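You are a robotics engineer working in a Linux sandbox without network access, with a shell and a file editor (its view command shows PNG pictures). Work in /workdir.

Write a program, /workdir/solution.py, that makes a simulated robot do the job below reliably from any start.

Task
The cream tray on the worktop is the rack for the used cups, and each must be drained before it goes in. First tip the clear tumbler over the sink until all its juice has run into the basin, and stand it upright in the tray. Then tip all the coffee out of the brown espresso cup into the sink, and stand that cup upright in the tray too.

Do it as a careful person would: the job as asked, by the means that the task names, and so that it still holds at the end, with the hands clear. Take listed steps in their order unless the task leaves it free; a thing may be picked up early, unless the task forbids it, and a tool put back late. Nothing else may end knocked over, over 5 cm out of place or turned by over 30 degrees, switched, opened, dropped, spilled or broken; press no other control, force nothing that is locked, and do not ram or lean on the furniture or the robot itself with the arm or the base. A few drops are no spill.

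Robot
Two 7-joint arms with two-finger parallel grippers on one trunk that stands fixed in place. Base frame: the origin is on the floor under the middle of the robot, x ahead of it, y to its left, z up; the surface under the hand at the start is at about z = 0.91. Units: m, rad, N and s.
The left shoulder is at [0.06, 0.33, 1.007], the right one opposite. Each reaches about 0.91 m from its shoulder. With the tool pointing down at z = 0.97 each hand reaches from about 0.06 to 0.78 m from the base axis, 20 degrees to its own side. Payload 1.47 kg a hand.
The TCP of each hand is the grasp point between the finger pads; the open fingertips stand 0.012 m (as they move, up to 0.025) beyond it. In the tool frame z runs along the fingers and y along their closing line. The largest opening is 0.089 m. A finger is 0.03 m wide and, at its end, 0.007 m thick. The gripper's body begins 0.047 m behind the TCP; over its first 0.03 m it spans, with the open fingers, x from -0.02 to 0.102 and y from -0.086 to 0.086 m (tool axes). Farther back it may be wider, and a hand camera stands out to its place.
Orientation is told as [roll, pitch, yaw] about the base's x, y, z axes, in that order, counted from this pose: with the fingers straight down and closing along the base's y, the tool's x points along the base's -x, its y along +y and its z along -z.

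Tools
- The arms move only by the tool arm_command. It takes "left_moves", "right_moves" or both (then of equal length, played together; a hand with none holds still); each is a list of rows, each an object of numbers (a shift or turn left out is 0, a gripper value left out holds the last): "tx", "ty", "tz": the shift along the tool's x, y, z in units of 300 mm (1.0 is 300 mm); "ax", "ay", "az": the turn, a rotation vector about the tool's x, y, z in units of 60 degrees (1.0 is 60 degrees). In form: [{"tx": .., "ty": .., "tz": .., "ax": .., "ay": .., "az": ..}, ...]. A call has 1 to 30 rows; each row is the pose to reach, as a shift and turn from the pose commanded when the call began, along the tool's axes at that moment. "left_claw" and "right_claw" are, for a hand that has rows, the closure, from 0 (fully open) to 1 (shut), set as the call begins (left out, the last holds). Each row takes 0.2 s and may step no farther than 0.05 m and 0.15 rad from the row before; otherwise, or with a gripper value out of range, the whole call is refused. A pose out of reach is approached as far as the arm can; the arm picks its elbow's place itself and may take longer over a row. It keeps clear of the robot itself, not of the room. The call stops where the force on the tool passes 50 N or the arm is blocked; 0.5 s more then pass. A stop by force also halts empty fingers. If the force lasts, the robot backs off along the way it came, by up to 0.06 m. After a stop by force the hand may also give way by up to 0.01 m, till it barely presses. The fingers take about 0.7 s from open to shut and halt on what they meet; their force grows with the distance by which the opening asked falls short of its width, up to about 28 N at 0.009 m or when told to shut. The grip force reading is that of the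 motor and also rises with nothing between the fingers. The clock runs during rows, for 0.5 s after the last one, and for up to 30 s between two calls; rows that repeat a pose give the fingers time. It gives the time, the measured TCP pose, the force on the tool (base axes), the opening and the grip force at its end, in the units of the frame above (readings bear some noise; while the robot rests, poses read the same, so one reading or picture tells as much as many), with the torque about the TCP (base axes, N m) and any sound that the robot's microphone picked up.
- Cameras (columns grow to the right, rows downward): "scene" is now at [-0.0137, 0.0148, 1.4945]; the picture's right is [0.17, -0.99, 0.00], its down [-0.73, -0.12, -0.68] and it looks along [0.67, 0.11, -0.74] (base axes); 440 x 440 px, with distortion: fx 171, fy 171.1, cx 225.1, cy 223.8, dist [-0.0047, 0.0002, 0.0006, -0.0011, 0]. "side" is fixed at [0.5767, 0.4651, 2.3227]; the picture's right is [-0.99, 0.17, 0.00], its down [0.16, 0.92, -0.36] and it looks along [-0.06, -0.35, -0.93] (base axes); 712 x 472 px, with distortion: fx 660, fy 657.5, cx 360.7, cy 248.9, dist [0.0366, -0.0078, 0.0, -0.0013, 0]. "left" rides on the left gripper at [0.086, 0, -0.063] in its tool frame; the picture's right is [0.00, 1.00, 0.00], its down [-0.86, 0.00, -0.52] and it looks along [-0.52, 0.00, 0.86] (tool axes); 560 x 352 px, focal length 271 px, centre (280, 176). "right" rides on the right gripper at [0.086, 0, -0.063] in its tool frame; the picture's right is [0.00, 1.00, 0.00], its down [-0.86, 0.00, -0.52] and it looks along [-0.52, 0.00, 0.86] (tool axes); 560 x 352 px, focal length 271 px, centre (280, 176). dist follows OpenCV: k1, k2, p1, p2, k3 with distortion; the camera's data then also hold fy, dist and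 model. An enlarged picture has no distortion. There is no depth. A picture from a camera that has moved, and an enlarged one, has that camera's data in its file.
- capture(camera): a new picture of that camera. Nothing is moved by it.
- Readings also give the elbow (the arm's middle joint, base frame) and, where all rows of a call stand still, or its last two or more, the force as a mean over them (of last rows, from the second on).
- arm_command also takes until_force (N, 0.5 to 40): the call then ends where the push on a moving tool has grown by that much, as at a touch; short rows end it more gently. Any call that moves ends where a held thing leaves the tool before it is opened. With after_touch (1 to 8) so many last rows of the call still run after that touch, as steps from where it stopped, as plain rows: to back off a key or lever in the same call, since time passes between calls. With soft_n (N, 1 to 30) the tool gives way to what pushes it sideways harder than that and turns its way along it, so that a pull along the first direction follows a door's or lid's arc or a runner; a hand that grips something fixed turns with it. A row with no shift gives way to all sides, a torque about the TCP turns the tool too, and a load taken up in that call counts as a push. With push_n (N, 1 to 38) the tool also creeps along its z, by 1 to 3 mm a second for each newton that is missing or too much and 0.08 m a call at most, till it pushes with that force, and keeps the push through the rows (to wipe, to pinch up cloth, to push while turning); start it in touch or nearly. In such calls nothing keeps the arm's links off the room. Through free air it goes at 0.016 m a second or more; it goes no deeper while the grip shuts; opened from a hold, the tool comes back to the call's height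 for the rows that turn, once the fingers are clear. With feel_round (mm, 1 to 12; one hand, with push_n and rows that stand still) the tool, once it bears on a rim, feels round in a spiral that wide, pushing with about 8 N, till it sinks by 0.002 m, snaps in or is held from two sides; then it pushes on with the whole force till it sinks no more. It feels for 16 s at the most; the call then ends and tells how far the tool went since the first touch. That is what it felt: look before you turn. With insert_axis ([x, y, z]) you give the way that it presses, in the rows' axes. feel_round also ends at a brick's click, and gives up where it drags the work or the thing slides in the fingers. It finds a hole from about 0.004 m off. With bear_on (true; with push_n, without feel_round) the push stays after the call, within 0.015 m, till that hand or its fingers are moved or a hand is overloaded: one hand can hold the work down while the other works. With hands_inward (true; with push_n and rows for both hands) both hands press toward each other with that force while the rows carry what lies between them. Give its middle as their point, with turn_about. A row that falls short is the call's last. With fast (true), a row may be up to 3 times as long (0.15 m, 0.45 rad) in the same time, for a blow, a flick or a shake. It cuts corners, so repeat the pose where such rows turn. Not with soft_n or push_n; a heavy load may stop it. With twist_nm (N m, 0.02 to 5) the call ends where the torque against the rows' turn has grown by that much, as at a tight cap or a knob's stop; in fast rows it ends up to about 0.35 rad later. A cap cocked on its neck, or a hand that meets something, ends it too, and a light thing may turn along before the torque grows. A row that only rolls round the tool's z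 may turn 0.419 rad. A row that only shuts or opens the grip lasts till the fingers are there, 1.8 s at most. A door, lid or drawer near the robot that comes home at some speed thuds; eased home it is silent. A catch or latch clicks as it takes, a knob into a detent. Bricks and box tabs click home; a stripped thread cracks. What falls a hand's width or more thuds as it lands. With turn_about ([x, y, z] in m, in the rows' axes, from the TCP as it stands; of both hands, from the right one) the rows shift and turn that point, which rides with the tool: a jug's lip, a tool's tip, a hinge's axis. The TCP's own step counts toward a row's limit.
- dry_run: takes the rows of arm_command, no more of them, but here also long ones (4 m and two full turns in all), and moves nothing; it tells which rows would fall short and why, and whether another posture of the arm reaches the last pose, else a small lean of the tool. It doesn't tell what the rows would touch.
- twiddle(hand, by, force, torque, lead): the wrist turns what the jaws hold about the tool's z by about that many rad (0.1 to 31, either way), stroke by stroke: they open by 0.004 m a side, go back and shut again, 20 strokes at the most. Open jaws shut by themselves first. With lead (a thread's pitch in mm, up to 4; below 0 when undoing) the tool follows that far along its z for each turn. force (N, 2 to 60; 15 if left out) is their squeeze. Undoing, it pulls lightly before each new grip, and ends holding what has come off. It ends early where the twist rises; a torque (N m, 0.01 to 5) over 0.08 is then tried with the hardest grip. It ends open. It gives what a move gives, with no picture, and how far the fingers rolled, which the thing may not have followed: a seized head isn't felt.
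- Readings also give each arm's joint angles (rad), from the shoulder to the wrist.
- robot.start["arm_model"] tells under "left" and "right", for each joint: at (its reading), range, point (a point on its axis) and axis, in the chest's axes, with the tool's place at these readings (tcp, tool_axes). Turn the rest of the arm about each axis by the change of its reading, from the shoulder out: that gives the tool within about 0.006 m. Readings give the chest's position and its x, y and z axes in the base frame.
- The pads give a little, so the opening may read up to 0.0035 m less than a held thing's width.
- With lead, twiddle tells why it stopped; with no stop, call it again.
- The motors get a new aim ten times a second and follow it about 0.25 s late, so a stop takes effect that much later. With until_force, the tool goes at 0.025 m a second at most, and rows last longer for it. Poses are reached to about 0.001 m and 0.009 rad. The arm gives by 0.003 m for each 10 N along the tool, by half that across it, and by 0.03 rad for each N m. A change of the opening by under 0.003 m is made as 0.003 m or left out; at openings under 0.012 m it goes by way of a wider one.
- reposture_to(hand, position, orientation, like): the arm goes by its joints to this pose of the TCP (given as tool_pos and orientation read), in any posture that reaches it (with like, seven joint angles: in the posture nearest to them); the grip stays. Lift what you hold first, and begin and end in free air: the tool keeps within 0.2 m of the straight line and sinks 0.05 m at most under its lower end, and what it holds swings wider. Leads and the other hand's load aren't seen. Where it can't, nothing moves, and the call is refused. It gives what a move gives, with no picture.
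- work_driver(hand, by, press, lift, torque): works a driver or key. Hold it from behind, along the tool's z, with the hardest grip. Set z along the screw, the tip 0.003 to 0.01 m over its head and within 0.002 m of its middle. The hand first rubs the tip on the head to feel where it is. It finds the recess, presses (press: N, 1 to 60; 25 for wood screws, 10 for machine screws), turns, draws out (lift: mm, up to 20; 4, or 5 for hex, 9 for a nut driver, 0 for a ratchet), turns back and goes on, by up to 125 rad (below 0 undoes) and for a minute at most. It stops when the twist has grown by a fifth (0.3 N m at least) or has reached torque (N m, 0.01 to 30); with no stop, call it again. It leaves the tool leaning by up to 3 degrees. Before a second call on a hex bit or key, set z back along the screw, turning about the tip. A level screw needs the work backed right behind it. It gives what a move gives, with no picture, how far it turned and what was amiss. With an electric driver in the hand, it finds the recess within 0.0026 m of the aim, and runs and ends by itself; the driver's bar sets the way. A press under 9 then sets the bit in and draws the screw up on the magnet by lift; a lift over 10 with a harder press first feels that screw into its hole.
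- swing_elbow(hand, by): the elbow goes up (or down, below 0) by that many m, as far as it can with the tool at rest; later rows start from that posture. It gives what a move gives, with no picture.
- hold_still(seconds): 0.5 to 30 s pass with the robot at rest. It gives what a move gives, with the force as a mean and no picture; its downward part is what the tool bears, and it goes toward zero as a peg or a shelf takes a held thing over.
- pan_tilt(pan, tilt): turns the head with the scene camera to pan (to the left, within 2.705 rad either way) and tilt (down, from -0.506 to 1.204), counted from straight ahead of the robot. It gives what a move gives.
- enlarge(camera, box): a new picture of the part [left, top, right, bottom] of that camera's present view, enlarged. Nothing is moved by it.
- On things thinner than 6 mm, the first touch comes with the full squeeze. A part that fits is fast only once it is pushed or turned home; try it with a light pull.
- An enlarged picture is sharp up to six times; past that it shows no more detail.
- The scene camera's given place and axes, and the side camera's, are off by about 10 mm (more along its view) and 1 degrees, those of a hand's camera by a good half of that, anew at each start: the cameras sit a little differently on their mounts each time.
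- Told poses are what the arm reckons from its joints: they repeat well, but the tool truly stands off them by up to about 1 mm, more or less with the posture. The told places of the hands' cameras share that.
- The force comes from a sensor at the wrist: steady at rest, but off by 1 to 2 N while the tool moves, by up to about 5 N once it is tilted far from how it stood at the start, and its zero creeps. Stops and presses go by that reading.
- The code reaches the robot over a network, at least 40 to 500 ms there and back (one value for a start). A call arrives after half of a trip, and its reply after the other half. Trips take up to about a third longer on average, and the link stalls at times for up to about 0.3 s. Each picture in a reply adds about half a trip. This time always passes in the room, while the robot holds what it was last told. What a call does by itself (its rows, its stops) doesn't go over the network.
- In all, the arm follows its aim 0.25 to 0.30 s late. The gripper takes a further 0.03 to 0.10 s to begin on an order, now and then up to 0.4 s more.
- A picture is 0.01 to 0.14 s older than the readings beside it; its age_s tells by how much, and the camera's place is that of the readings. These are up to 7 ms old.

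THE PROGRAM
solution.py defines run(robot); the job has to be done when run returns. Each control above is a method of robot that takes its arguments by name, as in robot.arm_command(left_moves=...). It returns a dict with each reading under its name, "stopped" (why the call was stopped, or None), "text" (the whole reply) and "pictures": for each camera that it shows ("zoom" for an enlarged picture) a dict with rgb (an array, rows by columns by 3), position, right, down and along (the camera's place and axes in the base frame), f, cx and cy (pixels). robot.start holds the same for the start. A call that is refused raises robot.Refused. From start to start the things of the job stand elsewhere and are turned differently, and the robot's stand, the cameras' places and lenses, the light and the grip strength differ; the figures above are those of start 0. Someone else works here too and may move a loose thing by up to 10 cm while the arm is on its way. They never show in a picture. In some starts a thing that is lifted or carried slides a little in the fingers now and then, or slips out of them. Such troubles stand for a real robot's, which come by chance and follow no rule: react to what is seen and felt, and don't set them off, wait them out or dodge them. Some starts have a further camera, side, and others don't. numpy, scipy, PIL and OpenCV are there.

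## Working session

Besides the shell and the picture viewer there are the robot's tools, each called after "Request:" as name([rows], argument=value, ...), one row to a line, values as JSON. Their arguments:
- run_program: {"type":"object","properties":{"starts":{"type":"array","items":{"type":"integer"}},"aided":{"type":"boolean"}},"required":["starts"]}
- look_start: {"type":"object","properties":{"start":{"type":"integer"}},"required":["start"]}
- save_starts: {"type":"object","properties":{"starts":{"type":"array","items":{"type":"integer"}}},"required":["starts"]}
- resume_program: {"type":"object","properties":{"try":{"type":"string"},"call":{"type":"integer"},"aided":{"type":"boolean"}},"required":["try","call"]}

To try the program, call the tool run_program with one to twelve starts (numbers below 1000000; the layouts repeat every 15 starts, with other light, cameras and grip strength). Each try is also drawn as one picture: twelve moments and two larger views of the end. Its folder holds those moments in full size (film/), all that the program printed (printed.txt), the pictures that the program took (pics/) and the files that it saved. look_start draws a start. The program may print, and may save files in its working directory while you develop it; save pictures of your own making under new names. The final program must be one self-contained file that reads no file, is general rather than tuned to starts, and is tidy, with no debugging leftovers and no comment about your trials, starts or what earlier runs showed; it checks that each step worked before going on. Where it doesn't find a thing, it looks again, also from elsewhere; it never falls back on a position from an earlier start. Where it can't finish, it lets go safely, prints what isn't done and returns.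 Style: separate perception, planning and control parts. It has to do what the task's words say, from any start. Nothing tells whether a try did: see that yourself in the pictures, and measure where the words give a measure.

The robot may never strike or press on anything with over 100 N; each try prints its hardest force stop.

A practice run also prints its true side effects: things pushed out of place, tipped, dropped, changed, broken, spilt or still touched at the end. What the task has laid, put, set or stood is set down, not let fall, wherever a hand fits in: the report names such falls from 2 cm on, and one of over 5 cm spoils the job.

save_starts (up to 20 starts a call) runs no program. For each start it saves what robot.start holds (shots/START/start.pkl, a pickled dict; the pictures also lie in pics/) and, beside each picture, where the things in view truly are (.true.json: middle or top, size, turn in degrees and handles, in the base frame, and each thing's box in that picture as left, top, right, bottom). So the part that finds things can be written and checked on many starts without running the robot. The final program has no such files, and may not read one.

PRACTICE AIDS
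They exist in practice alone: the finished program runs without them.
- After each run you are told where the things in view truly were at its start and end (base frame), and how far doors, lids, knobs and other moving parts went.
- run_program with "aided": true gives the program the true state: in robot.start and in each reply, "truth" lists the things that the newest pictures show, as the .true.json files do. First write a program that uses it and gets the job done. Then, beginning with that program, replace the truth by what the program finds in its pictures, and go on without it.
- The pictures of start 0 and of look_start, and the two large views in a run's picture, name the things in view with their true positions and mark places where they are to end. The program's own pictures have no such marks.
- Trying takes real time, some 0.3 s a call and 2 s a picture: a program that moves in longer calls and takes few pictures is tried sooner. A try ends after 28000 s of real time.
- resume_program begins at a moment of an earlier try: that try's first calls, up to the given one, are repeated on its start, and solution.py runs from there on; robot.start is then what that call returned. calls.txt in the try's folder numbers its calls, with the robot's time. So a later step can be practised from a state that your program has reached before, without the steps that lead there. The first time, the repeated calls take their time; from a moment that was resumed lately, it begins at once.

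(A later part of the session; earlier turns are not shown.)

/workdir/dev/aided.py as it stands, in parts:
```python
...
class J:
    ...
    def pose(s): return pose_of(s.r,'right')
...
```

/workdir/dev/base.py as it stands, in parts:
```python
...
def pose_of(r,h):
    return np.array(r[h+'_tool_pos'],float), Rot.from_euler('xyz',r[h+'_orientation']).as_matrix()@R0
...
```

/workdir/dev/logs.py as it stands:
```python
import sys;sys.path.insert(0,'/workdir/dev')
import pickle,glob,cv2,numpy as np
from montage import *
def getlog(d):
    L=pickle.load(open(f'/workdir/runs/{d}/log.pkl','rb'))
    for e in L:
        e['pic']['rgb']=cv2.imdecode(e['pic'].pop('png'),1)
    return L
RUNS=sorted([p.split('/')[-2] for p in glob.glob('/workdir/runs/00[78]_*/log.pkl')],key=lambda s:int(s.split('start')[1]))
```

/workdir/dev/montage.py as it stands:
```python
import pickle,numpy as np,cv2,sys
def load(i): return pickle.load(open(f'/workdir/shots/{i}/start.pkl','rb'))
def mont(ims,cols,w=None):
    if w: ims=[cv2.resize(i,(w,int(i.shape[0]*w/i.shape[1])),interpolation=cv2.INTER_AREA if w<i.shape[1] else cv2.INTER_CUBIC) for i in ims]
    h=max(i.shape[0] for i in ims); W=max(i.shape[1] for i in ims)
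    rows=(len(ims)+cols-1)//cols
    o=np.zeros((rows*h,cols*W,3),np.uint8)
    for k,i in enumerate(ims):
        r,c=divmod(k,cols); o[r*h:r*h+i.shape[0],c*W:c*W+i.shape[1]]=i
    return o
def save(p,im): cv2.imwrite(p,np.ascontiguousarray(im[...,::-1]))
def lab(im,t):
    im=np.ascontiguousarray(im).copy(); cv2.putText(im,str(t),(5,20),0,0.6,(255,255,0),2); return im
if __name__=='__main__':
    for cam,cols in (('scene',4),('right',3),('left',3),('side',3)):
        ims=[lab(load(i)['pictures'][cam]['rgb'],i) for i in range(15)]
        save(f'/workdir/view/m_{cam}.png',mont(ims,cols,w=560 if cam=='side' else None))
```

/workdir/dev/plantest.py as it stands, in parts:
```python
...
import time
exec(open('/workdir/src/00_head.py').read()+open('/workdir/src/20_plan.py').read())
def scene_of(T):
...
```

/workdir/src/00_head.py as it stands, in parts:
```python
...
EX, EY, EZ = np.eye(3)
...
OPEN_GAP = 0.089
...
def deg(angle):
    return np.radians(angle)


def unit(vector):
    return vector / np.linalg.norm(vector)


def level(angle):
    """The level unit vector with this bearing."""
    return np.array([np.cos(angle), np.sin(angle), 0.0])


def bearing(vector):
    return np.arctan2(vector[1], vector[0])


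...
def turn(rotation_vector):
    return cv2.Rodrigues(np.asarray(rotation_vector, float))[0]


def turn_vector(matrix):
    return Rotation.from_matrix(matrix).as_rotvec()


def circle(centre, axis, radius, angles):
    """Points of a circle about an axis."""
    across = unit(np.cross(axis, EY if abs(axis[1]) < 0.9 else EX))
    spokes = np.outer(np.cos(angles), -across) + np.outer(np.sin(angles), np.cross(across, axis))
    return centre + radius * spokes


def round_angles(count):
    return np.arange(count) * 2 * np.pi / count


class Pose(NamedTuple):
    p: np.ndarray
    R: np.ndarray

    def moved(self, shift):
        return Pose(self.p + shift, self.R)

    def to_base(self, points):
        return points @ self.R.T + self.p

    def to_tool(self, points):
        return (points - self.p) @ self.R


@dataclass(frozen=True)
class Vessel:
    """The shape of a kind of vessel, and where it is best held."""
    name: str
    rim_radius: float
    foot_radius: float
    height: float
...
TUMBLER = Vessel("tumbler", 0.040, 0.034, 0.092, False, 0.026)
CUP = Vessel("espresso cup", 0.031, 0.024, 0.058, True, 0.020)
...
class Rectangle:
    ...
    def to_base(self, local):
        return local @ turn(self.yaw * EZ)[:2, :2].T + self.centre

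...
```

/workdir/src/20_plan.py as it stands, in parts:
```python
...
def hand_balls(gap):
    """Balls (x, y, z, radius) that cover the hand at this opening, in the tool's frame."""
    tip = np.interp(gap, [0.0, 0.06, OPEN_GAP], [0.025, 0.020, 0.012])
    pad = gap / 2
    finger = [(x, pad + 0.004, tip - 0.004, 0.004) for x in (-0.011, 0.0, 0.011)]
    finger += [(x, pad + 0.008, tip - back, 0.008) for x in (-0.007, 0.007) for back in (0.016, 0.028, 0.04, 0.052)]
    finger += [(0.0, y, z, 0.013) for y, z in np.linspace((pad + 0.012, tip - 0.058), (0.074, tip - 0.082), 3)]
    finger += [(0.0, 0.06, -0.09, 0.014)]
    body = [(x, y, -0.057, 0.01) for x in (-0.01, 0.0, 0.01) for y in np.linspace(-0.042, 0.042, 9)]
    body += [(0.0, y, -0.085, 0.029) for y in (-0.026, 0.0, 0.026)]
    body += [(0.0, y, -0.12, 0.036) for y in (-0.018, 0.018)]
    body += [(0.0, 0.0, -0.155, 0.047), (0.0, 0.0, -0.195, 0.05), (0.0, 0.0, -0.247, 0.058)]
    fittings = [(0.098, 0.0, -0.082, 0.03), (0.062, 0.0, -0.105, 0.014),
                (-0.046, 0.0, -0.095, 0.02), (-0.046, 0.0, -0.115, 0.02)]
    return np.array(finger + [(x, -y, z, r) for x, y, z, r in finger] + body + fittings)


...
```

View /workdir/view/a.png

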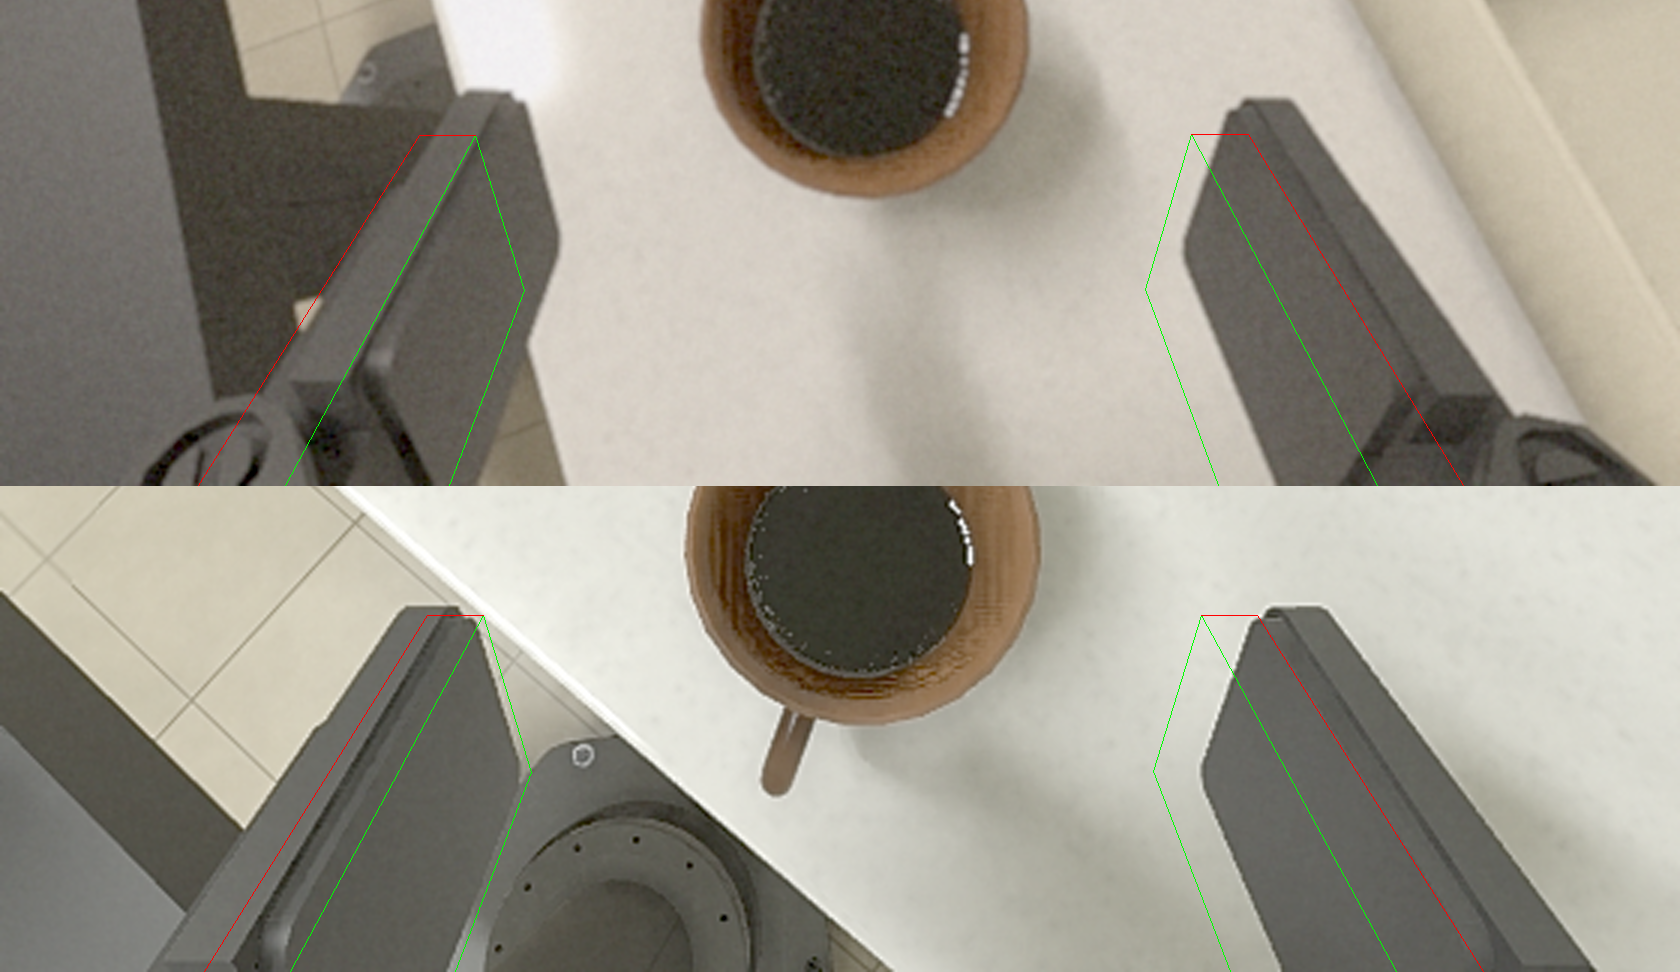

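```bash
cd /workdir && python - <<'E'
import sys;sys.path.insert(0,'/workdir/dev')
from logs import *
from base import pose_of
s=load(0);c=s['pictures']['right'];p,R=pose_of(s,'right');print(R.T@(c['position']-p),[np.round(R.T@c[k],4) for k in('right','down','along')])
A=[]
for d in ['008_start11','008_start10']:
    L=getlog(d)
    A+=[lab(e['pic']['rgb'],e['tag']) for e in L if e['cam']=='right' and e['tag'].split('_')[0] in('pre','over','tipped','drained','hover','put') and 'tumbler' in e['tag']]
save('view/a.png',mont(A,3,w=480))
E
```

```text
[ 8.57266575e-02 -2.87997141e-05 -6.31286731e-02] [array([4.0e-04, 1.0e+00, 1.5e-03]), array([-0.855 ,  0.0011, -0.5186]), array([-0.5186, -0.001 ,  0.855 ])]
```

View /workdir/view/a.png

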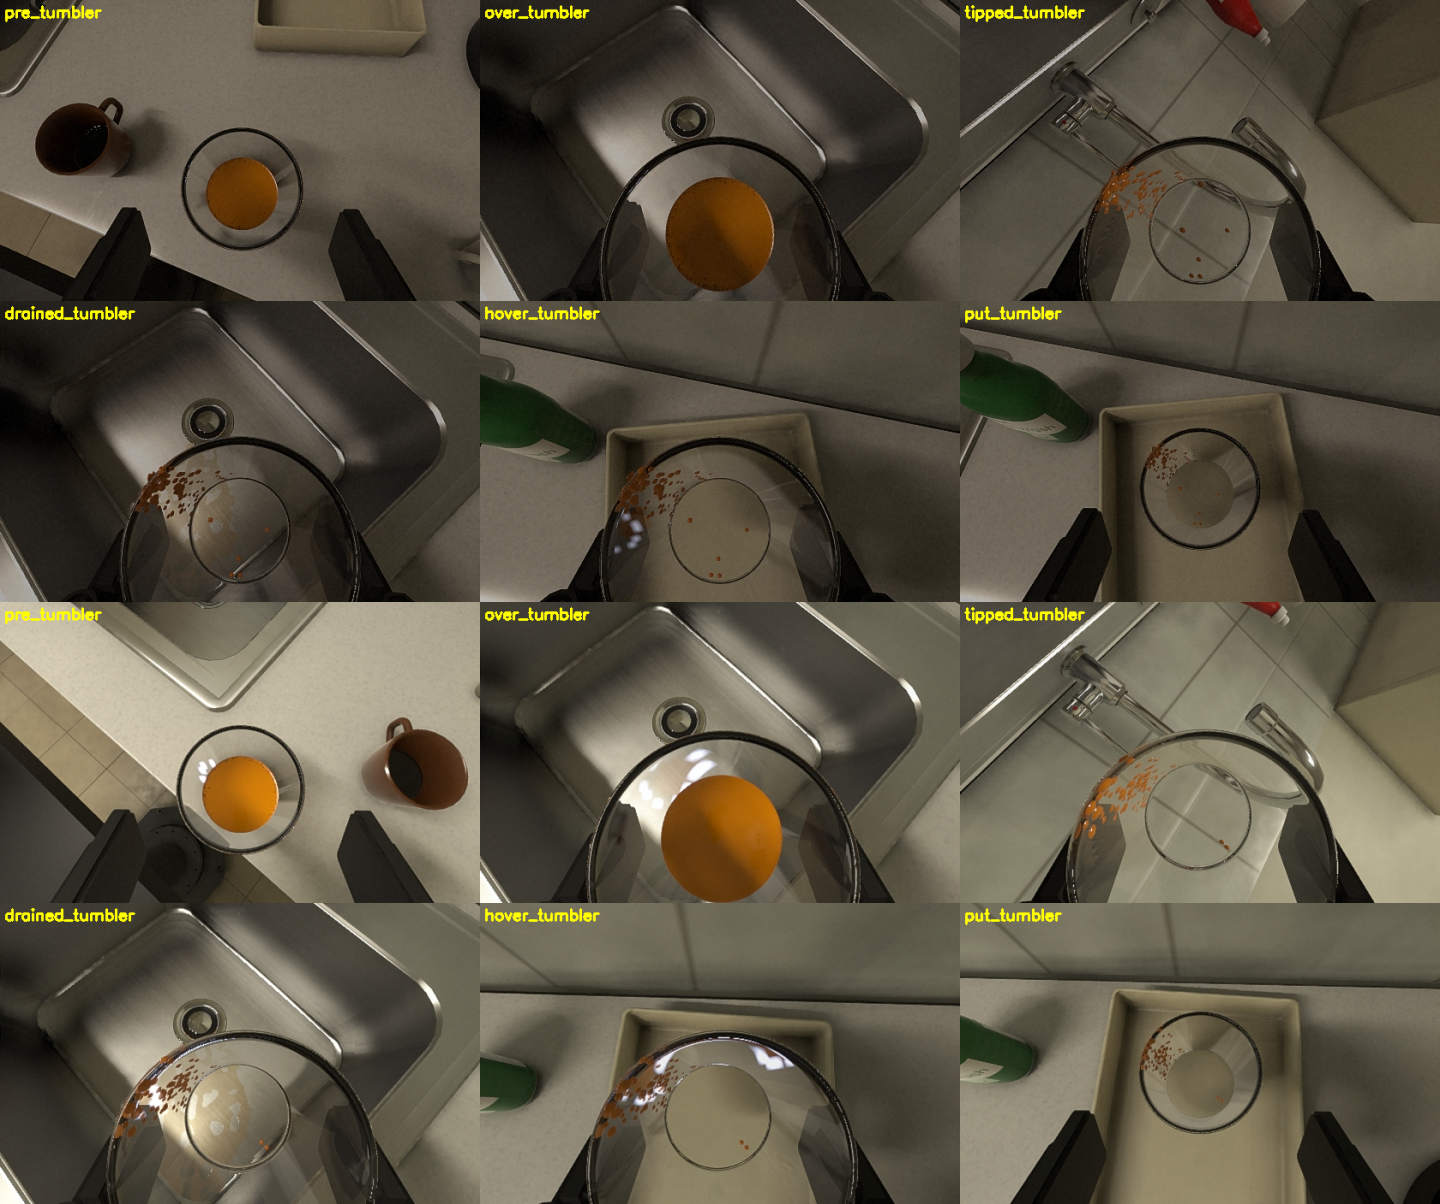

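```bash
cd /workdir && python - <<'E'
import sys;sys.path.insert(0,'/workdir/dev')
from logs import *
from base import pose_of
A=[]
for d in RUNS:
    for e in getlog(d):
        c=e['pic'];p,R=pose_of(e['read'],e['cam']);A.append(np.r_[R.T@(c['position']-p),R.T@c['along'],R.T@c['right']])
A=np.array(A);print(np.round(A.mean(0),5),np.round(A.std(0),5),np.degrees(np.arctan2(-A.mean(0)[3],A.mean(0)[5])))
E
cat > src/10_see.py <<'E'

# ======================================================================================
# Perception
# ======================================================================================

NOMINAL_MOUNT = Pose(np.array([0.086, 0.0, -0.063]), turn(deg(-31.2) * EY) @ turn(deg(90) * EZ))
# Edges of an open finger's silhouette, in the tool's frame: from, to, outward.
FINGER_EDGES = np.array([
    [(0.011, 0.0445, 0.012), (-0.011, 0.0445, 0.012), (0, 0, 1)],
    [(-0.015, 0.0445, 0.008), (-0.015, 0.0445, -0.025), (-1, 0, 0)],
    [(0.015, 0.0515, 0.011), (0.015, 0.0515, -0.002), (0, 1, 0)],
    [(0.015, 0.048, 0.012), (0.015, 0.0505, 0.012), (0, 0, 1)]])


class Outline(NamedTuple):
    """Points on the edges of a model, with the edge's direction and the way out at each."""
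    points: np.ndarray
    along: np.ndarray
    outward: np.ndarray

    def placed(self, pose):
        return Outline(pose.to_base(self.points), self.along @ pose.R.T, self.outward @ pose.R.T)

    def only(self, chosen):
        return Outline(*(part[chosen] for part in self))


def straight_outline(edges, spacing):
    """The outline of (from, to, outward) edges."""
    rows = [(point, unit(end - start), outward) for start, end, outward in edges
            for point in np.linspace(start, end, 2 + int(np.linalg.norm(end - start) / spacing))]
    return Outline(*np.array(rows).transpose(1, 0, 2))


def ring_outline(radius, axis=EZ, count=72):
    spokes = circle(np.zeros(3), axis, 1.0, round_angles(count))
    return Outline(radius * spokes, np.cross(axis, spokes), spokes)


def box_outline(low, high, corner, spacing):
    """The outline of a level rectangle, without its rounded corners."""
    (x0, y0), (x1, y1) = low, high
    edges = [[(x, y0 + corner, 0), (x, y1 - corner, 0), way * EX] for x, way in ((x0, -1), (x1, 1))]
    edges += [[(x0 + corner, y, 0), (x1 - corner, y, 0), way * EY] for y, way in ((y0, -1), (y1, 1))]
    return straight_outline(np.array(edges), spacing)


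def sample(image, pixels):
    """The image's values at (column, row) places."""
    places = np.moveaxis(pixels[..., ::-1] - 0.5, -1, 0)
    return ndimage.map_coordinates(image, places, order=1, mode="nearest")


class View:
    """A picture of a hand's camera, with the camera's true place and the pixels that show the room."""

    def __init__(self, picture, mount, gap=OPEN_GAP):
        told = Pose(np.array(picture["position"]), np.column_stack([picture[k] for k in ("right", "down", "along")]))
        self.tool = told.then(NOMINAL_MOUNT.inverse())
        self.camera = self.tool.then(mount)
        self.focal, self.centre = picture["f"], np.array([picture["cx"], picture["cy"]])
        self.rgb = np.asarray(picture["rgb"])

        rgb = cv2.GaussianBlur(self.rgb.astype(np.float32), (0, 0), 0.7)
        grey = rgb.mean(axis=2)
        low, high = np.percentile(grey, [50, 85])
        red, green, blue = np.moveaxis(rgb / np.median(rgb[(grey >= low) & (grey <= high)], axis=0), 2, 0)
        self.bright = (red + green + blue) / 3
        self.red = red - green
        self.green = np.log((green + 0.05) / (np.maximum(red, blue) + 0.05))
        self.yellow = np.log(((red + green) / 2 + 0.08) / (blue + 0.08))

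        self.free = np.zeros(grey.shape, np.uint8)
        self.free[3:-3, 3:-3] = 1
        for side in (-1, 1):
            tip = fingertip(gap)
            pad = product((-0.016, 0.016), (gap / 2 - 0.0005, gap / 2 + 0.012), (tip + 0.001, -0.05))
            link = product((-0.016, 0.016), (gap / 2, gap / 2 + 0.045), (tip - 0.036, -0.05))
            for corners in (pad, link):
                self.free[self.cover(self.tool.to_base(np.array(list(corners)) * [1, side, 1]))] = 0

    def project(self, points):
        ahead = self.camera.to_tool(points)
        return self.centre + self.focal * ahead[..., :2] / np.maximum(ahead[..., 2:], 0.01)

    def cover(self, points):
        """The pixels within the convex outline of some points."""
        mask = np.zeros(self.free.shape, np.uint8)
        cv2.fillConvexPoly(mask, cv2.convexHull(np.clip(self.project(points), -5000, 5000).astype(np.int32)), 1)
        return mask > 0

    def trace(self, outline):
        """An outline's pixels and its outward normals in the picture."""
        pixels = self.project(outline.points)
        along = self.project(outline.points + 1e-4 * outline.along) - pixels
        outward = self.project(outline.points + 1e-4 * outline.outward) - pixels
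        normals = along[..., ::-1] * [1, -1] / (np.linalg.norm(along, axis=-1, keepdims=True) + 1e-9)
        return pixels, normals * np.sign(np.sum(normals * outward, axis=-1, keepdims=True))


def dark_inside(inner, _, outer):
    return outer - inner


def dark_line(inner, on, outer):
    return np.minimum(inner, outer) - on


class Look(NamedTuple):
    """How an outline shows: in which image, by what contrast across it, and how faintly at the least."""
    image: np.ndarray
    contrast: callable
    faintest: float
    width: float = 0.0      # of the outline itself


class Fit(NamedTuple):
    params: np.ndarray
    seen: float             # the part of the outline that is in view
    support: float          # the part of that which lies on an edge of the picture


def contrasts(view, look, outline, offsets):
    """An outline's pixels, normals and visibility, and its contrast when shifted outward by each offset."""
    pixels, normals = view.trace(outline)
    depth = np.maximum(view.camera.to_tool(outline.points)[:, 2], 0.01)
    span = np.maximum(1.5, look.width * view.focal / depth)[:, None]
    probes = [pixels[:, None] + (offsets + side * span)[..., None] * normals[:, None] for side in (-1, 0, 1)]
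    seen = np.all([sample(view.free, pixels + side * span * normals) > 0 for side in (-1, 1)], axis=0)
    return pixels, normals, seen, look.contrast(*(sample(look.image, probe) for probe in probes))


def fit_outline(view, look, model, start, spread, reaches=(6, 3, 2)):
    """Moves a model (parameters -> outline) onto the edges of a picture, searching ever less far."""
    params = start = np.array(start, float)
    for reach in reaches:
        offsets = np.arange(-reach, reach + 0.1, 0.25)
        pixels, normals, seen, strength = contrasts(view, look, model(params), offsets)
        found = seen & (strength.max(axis=1) > look.faintest)
        edges = pixels + offsets[strength.argmax(axis=1), None] * normals

        def misses(guess):
            off = np.sum((view.project(model(guess).points) - edges) * normals, axis=1)
            return np.r_[off[found], (guess - start) / spread]

        params = least_squares(misses, params, loss="soft_l1", f_scale=0.5, x_scale=spread, max_nfev=15).x
    _, _, seen, strength = contrasts(view, look, model(params), np.array([-1.0, 0.0, 1.0]))
    return Fit(params, seen.mean(), np.sum(seen & (strength.max(axis=1) > look.faintest)) / max(seen.sum(), 1))


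def best_shift(view, look, outline, shifts):
    """Of many shifts of an outline, the one with the most contrast."""
    many = Outline((outline.points + shifts[:, None]).reshape(-1, 3),
                   *(np.tile(part, (len(shifts), 1)) for part in outline[1:]))
    _, _, seen, strength = contrasts(view, look, many, np.zeros(1))
    scores = seen * np.clip(strength[:, 0], -look.faintest, 3 * look.faintest)
    return shifts[scores.reshape(len(shifts), -1).sum(axis=1).argmax()]


def lattice(*axes):
    return np.stack(np.meshgrid(*axes), axis=-1).reshape(-1, len(axes))


def find_mount(pictures):
    """Where a hand's camera truly sits, from the open fingers in its pictures; None if they are not made out."""
    view = View(dict(pictures[0], rgb=np.max([picture["rgb"] for picture in pictures], axis=0)), NOMINAL_MOUNT)
    view.free[3:-3, 3:-3] = 1
    look = Look(view.bright, dark_inside, 0.12)
    fingers = straight_outline(np.vstack([FINGER_EDGES, FINGER_EDGES * [1, -1, 1]]), 0.002)

    def true_mount(error):
        return NOMINAL_MOUNT.then(Pose(error[:3], turn(error[3:])))

    def model(error):
        return fingers.placed(view.camera.then(true_mount(error).inverse()))

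    steps = np.arange(-0.014, 0.0141, 0.001)
    shifts = lattice(steps, steps, steps[::2]) @ view.camera.R.T
    shift = best_shift(view, look._replace(width=0.001), model(np.zeros(6)), shifts)
    fit = fit_outline(view, look, model, np.r_[-shift @ view.camera.R, 0, 0, 0], np.repeat([0.01, 0.004], 3))
    return true_mount(fit.params) if fit.support > 0.7 else None

E
python - <<'E'
s=open('/workdir/src/00_head.py').read()
s=s.replace('''        return (points - self.p) @ self.R
''','''        return (points - self.p) @ self.R

    def then(self, local):
        """The pose that stands at `local` in this one's frame."""
        return Pose(self.to_base(local.p), self.R @ local.R)

    def inverse(self):
        return Pose(-self.p @ self.R, self.R.T)
''')
s=s.replace('''class Pose(NamedTuple):''','''def fingertip(gap):
    """How far beyond the TCP the fingers end at this opening."""
    return np.interp(gap, [0.0, 0.06, OPEN_GAP], [0.025, 0.020, 0.012])


class Pose(NamedTuple):''')
open('/workdir/src/00_head.py','w').write(s)
s=open('/workdir/src/20_plan.py').read()
s=s.replace("tip = np.interp(gap, [0.0, 0.06, OPEN_GAP], [0.025, 0.020, 0.012])","tip = fingertip(gap)")
open('/workdir/src/20_plan.py','w').write(s)
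E
cat > dev/see.py <<'E'
import sys;sys.path.insert(0,'/workdir/dev')
from logs import *
import time
exec(open('/workdir/src/00_head.py').read()+open('/workdir/src/10_see.py').read()+open('/workdir/src/20_plan.py').read())
def tagged(L,*tags,cam='right'): return [e for e in L if e['tag'] in tags and e['cam']==cam]
def draw(view,outline,im=None,S=2,col=(0,255,0)):
    if im is None: im=cv2.resize((255*(view.rgb/255.)**0.7).astype(np.uint8),None,fx=S,fy=S,interpolation=cv2.INTER_CUBIC)
    for u,v in view.project(outline.points)*S:
        if abs(u)<5000 and abs(v)<5000: cv2.circle(im,(int(u),int(v)),1,col,-1)
    return im
def true_foot(t,v):
    c=np.array(t['centre'])
    return c-0.046*EZ if v is TUMBLER else c-0.029*EZ-0.01*level(deg(t['yaw']))
E
python - <<'E'
import sys;sys.path.insert(0,'/workdir/dev')
from see import *
print(NOMINAL_MOUNT)
A=[]
for d in RUNS:
    L=getlog(d);t=time.time();pics=[e['pic'] for e in tagged(L,'s0','front','back')]
    m=find_mount(pics)
    if m is None: print(d,None);continue
    err=NOMINAL_MOUNT.inverse().then(m);print(d,np.round(err.p*1e3,1),np.round(np.degrees(turn_vector(err.R)),2),'%.1fs'%(time.time()-t))
    v=View(pics[2],m);A.append(draw(v,straight_outline(np.vstack([FINGER_EDGES, FINGER_EDGES * [1, -1, 1]]), 0.002).placed(v.tool),S=3)[600:,200:-200])
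save('view/a.png',mont(A[:3],1))
E
```

```text
Pose(p=array([ 0.086,  0.   , -0.063]), R=array([[ 5.23759552e-17, -8.55364260e-01, -5.18027009e-01],
       [ 1.00000000e+00,  6.12323400e-17,  0.00000000e+00],
       [ 3.17200059e-17, -5.18027009e-01,  8.55364260e-01]]))
007_start0 [ 4.3  0.4 -2.9] [ 0.01 -0.04  0.21] 0.5s
007_start1 [ 0.6  0.3 -0.3] [-0.01 -0.03 -0.06] 0.4s
007_start2 [-5.4 -2.2 -3.4] [-0.   -0.06 -0.37] 0.4s
008_start3 [-0.6  0.7 -7.3] [-0.   -0.03 -0.52] 0.3s
008_start4 [1.8 5.5 2.6] [-0.02  0.05  0.15] 0.4s
008_start5 [-3.9  1.7 10.6] [-0.02 -0.06  0.03] 0.3s
008_start6 [-0.6 -3.2  0.7] [0.04 0.04 0.23] 0.4s
008_start7 [-3.   3.7 -0.6] [-0.   -0.07 -0.08] 0.3s
008_start8 [-4.7  5.2 -1. ] [-0.04 -0.1  -0.61] 0.4s
008_start9 [-3.9 -1.7  7.7] [-0.06 -0.01 -0.56] 0.4s
008_start10 [-0.9 -1.   7.2] [-0.01 -0.08 -0.21] 0.4s
008_start11 [-0.2 -3.2 -1. ] [-0.02 -0.05 -0.4 ] 0.4s
008_start12 [5.6 0.7 2.3] [-0.05  0.05  0.26] 0.4s
008_start13 [-2.7  4.   9.4] [ 0.   -0.02 -0.06] 0.4s
008_start14 [-3.2  3.5 -3.3] [-0.02  0.   -0.11] 0.4sTraceback (most recent call last):
  File "<stdin>", line 7, in <module>
  File "/workdir/dev/base.py", line 5, in pose_of
    return np.array(r[h+'_tool_pos'],float), Rot.from_euler('xyz',r[h+'_orientation']).as_matrix()@R0
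                    ~^^^^^^^^^^^^^^^
KeyError: 'scene_tool_pos'
```

View /workdir/view/a.png

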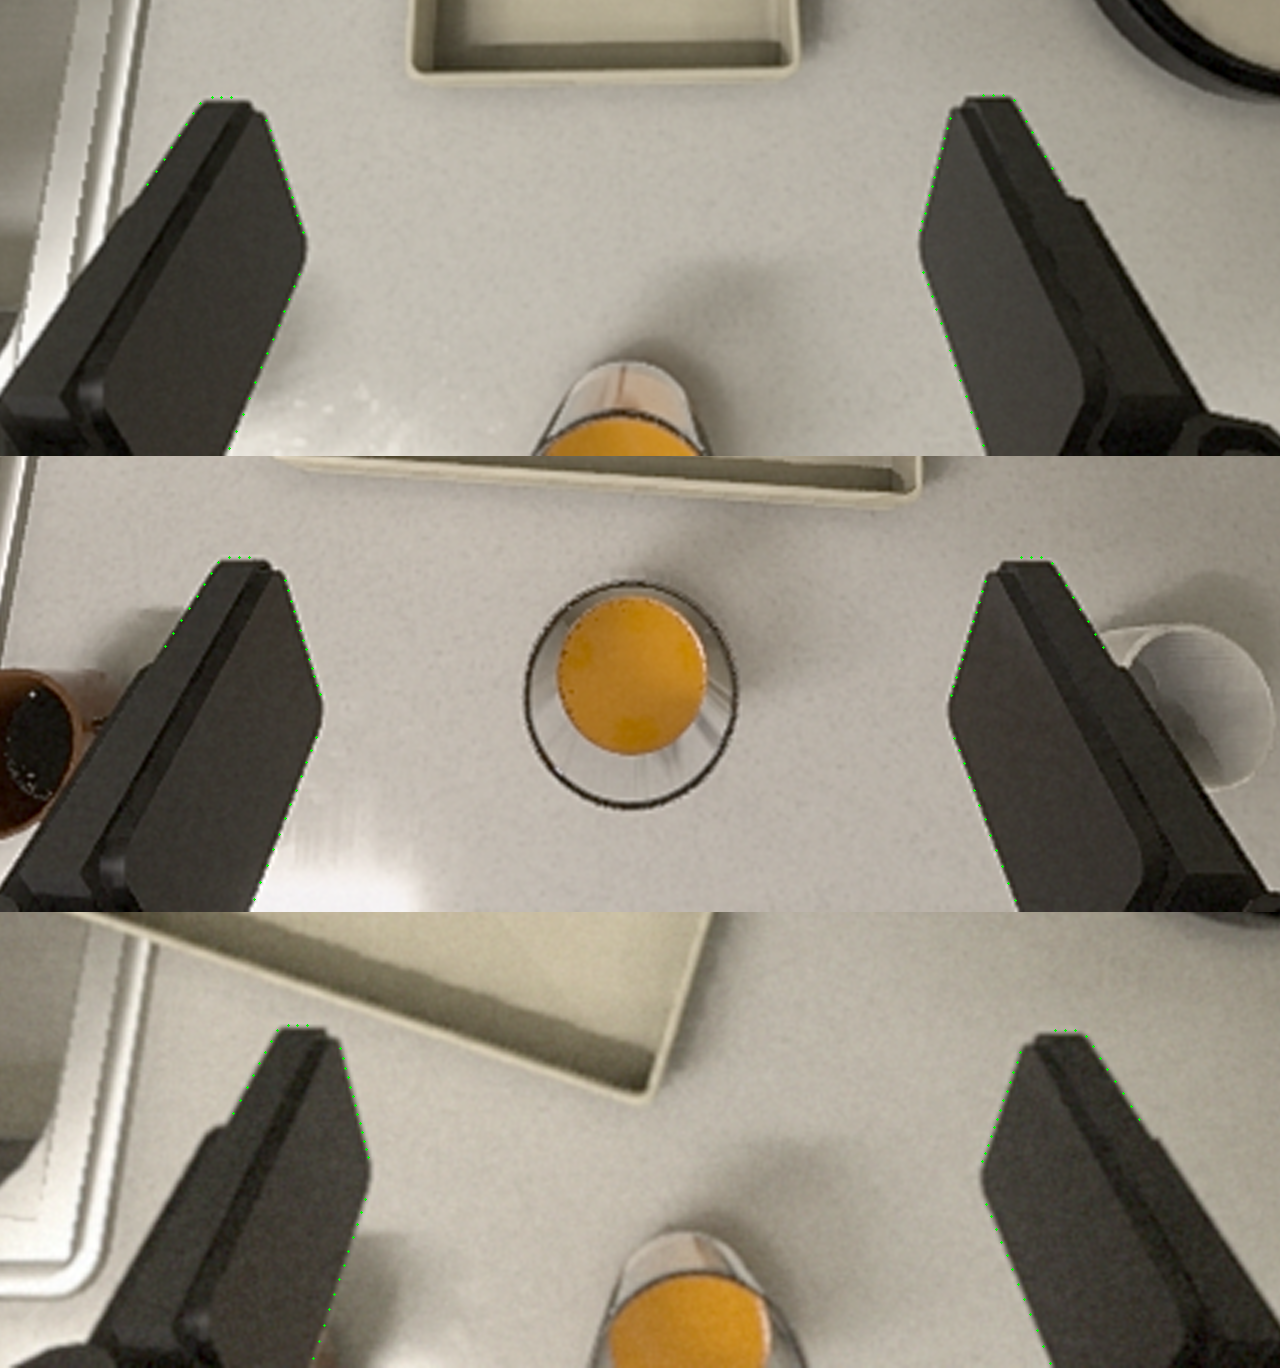

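```bash
cd /workdir && python - <<'E'
import sys;sys.path.insert(0,'/workdir/dev')
from see import *
from base import pose_of
A=[]
for d in RUNS:
    for e in getlog(d):
        if e['cam']=='scene':continue
        c=e['pic'];p,R=pose_of(e['read'],e['cam']);A.append(np.r_[R.T@(c['position']-p),R.T@c['along'],R.T@c['right']])
A=np.array(A);print(np.round(A.mean(0),5),np.round(A.std(0),5),np.degrees(np.arctan2(-A.mean(0)[3],A.mean(0)[5])))
# rim fits from truth, with free radius
M={}
for d in RUNS:
    L=getlog(d);m=find_mount([e['pic'] for e in tagged(L,'s0','front','back')]);M[d]=m;out=d[9:].rjust(2)
    for v,n in((TUMBLER,'tumbler'),(CUP,'cup')):
      for tag in ('front','pre_'+v.name,'at_'+v.name):
        e=tagged(L,tag)[0];V=View(e['pic'],m)
        rim=true_foot(e['truth'][n],v)+v.height*EZ
        look=Look(V.bright,dark_line,0.08,0.0025) if v is TUMBLER else Look(V.bright-2*V.red,dark_inside,0.15)
        def model(q):
            o=ring_outline(q[2]).placed(Pose(rim+[q[0],q[1],0],np.eye(3)))
            return o if v is TUMBLER else o.only(keep)
        o=ring_outline(0.031).placed(Pose(rim,np.eye(3)));keep=np.sum((V.camera.p-o.points)*o.outward,axis=1)<0.02
        f=fit_outline(V,look,model,[0,0,v.rim_radius],[.01,.01,.003],reaches=(8,4,2))
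        out+=' |%5.1f%5.1f r%.1f %.2f'%(*(f.params*1e3),f.support)
    print(out)
pickle.dump({k:(m.p,m.R) for k,m in M.items()},open('dev/mounts.pkl','wb'))
E
```

```text
[ 8.6030e-02 -9.0000e-05 -6.3040e-02 -5.1714e-01  2.9000e-04  8.5591e-01
  9.0000e-05  1.0000e+00 -2.9000e-04] [5.90e-04 6.60e-04 6.60e-04 1.06e-03 1.09e-03 6.30e-04 1.04e-03 3.00e-05
 1.13e-03] 31.14019452870653
 0 | -0.4 -2.5 r37.4 0.96 |  0.4 -0.3 r37.4 1.00 |  0.7  0.7 r37.1 1.00 | -2.1 -5.2 r30.8 1.00 |  0.1 -1.1 r31.2 0.97 |  0.9 -0.4 r31.1 1.00
 1 | -0.9  0.1 r37.9 0.85 | -0.4  0.1 r37.5 1.00 |  0.2 -0.3 r36.5 1.00 |  0.2 -1.2 r31.3 1.00 | -0.4 -0.8 r31.4 0.97 | -0.4 -0.4 r31.3 1.00
 2 | -0.2 -2.5 r37.5 0.78 |  0.3 -1.1 r37.4 1.00 |  0.8  0.0 r36.9 1.00 | -0.4 -4.6 r30.7 1.00 | -0.1 -1.6 r31.2 0.97 | -0.0 -0.6 r31.2 0.93
 3 |  0.9  0.2 r37.2 0.92 |  0.6 -0.1 r37.5 1.00 |  1.0  0.0 r36.6 1.00 |  0.6 -1.9 r30.9 1.00 | -0.4 -1.0 r31.2 0.97 | -0.1 -0.6 r30.9 1.00
 4 |  2.0 -1.4 r38.0 0.92 |  1.0  1.4 r37.7 1.00 |  0.7  1.9 r37.2 1.00 |  2.5 -1.1 r31.0 1.00 |  2.1 -0.5 r31.5 0.97 |  1.9 -0.3 r31.2 0.98
 5 |  2.1  0.0 r39.1 0.82 |  1.3  0.5 r37.6 1.00 | -0.8  2.0 r38.8 1.00 |  0.9 -1.4 r30.2 1.00 |  1.4  0.9 r31.3 0.99 |  1.4  1.4 r31.1 0.92
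 6 | -4.7  1.4 r38.0 0.76 | -1.6  0.1 r37.3 1.00 | -0.3  0.1 r36.9 1.00 | -4.5 -1.2 r30.8 1.00 | -0.7 -1.0 r31.2 0.97 | -0.7  0.6 r31.2 1.00
 7 | -0.7 -2.0 r37.9 0.97 | -0.3 -0.6 r37.6 1.00 | -0.6  0.1 r37.1 1.00 |  0.4 -3.8 r31.0 1.00 | -0.3 -0.8 r31.4 0.97 | -1.0 -0.8 r31.3 0.93
 8 |  3.4 -1.5 r37.7 0.72 |  1.5 -0.2 r37.6 0.88 |  0.6 -0.1 r37.0 1.00 |  3.3 -0.6 r31.0 1.00 |  0.3  1.7 r31.4 1.00 | -0.0  1.0 r31.3 0.98
 9 |  4.0  1.6 r38.5 0.83 |  1.1  1.2 r37.8 1.00 | -0.0  0.6 r37.3 1.00 |  6.7  3.0 r31.0 0.98 |  2.6  1.3 r31.7 0.99 |  1.7  0.8 r31.5 0.97
10 |  0.9 -0.6 r38.3 0.81 | -0.5  1.1 r37.5 0.82 |  0.1  1.1 r36.9 1.00 |  1.4  1.2 r31.2 1.00 |  0.7  1.3 r31.6 0.99 |  1.1  1.5 r31.4 0.95
11 | -0.0  0.6 r37.7 0.88 |  0.5  1.0 r37.5 1.00 |  1.2  1.6 r36.7 1.00 |  1.1 -0.3 r31.4 1.00 |  1.6  0.4 r31.5 0.97 |  2.1  1.1 r31.4 0.93
12 |  0.8 -0.1 r38.4 0.86 | -0.4  1.3 r37.7 0.85 | -0.8  1.1 r37.2 1.00 |  2.2  3.5 r30.9 1.00 | -0.0  0.4 r31.7 0.96 | -0.4  0.5 r31.6 0.93
13 | -0.9 -1.1 r37.7 0.79 | -0.5 -0.4 r37.5 1.00 | -2.7 -1.6 r39.8 1.00 | -1.3 -2.6 r31.2 1.00 | -0.6 -0.4 r31.5 0.97 | -0.2  0.1 r31.4 1.00
14 | -0.2  1.1 r38.3 0.90 |  0.1  0.9 r37.5 1.00 |  0.2  0.4 r36.7 1.00 |  0.5  1.5 r31.3 1.00 | -0.6  0.6 r31.4 0.99 | -0.5  0.4 r31.3 1.00
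```

```bash
cd /workdir && cat >> dev/see.py <<'E'
MOUNTS={k:Pose(*m) for k,m in pickle.load(open('/workdir/dev/mounts.pkl','rb')).items()}
E
python - <<'E'
import sys;sys.path.insert(0,'/workdir/dev')
from see import *
A=[]
for d in ['008_start13','008_start5','008_start8','008_start11']:
    L=getlog(d)
    for tag in('at_tumbler','over_tumbler'):
        e=tagged(L,tag)[0];V=View(e['pic'],MOUNTS[d]);rim=true_foot(e['truth']['tumbler'],TUMBLER)+.092*EZ
        rs=np.arange(0.030,0.046,0.0001);an=np.linspace(-2.2,2.2,600)+bearing(V.tool.R[:,2])
        P=rim+rs[:,None,None]*np.stack([np.cos(an),np.sin(an),0*an],-1)[None]
        uv=V.project(P).astype(np.float32)-.5
        im=cv2.remap((255*(V.rgb/255.)**0.6).astype(np.uint8),uv[...,0],uv[...,1],cv2.INTER_CUBIC)
        for r in(35,40): im[(r-30)*10,::6]=(0,255,0)
        A.append(im)
save('view/a.png',mont(A,2))
E
```

```text
(no output)
```

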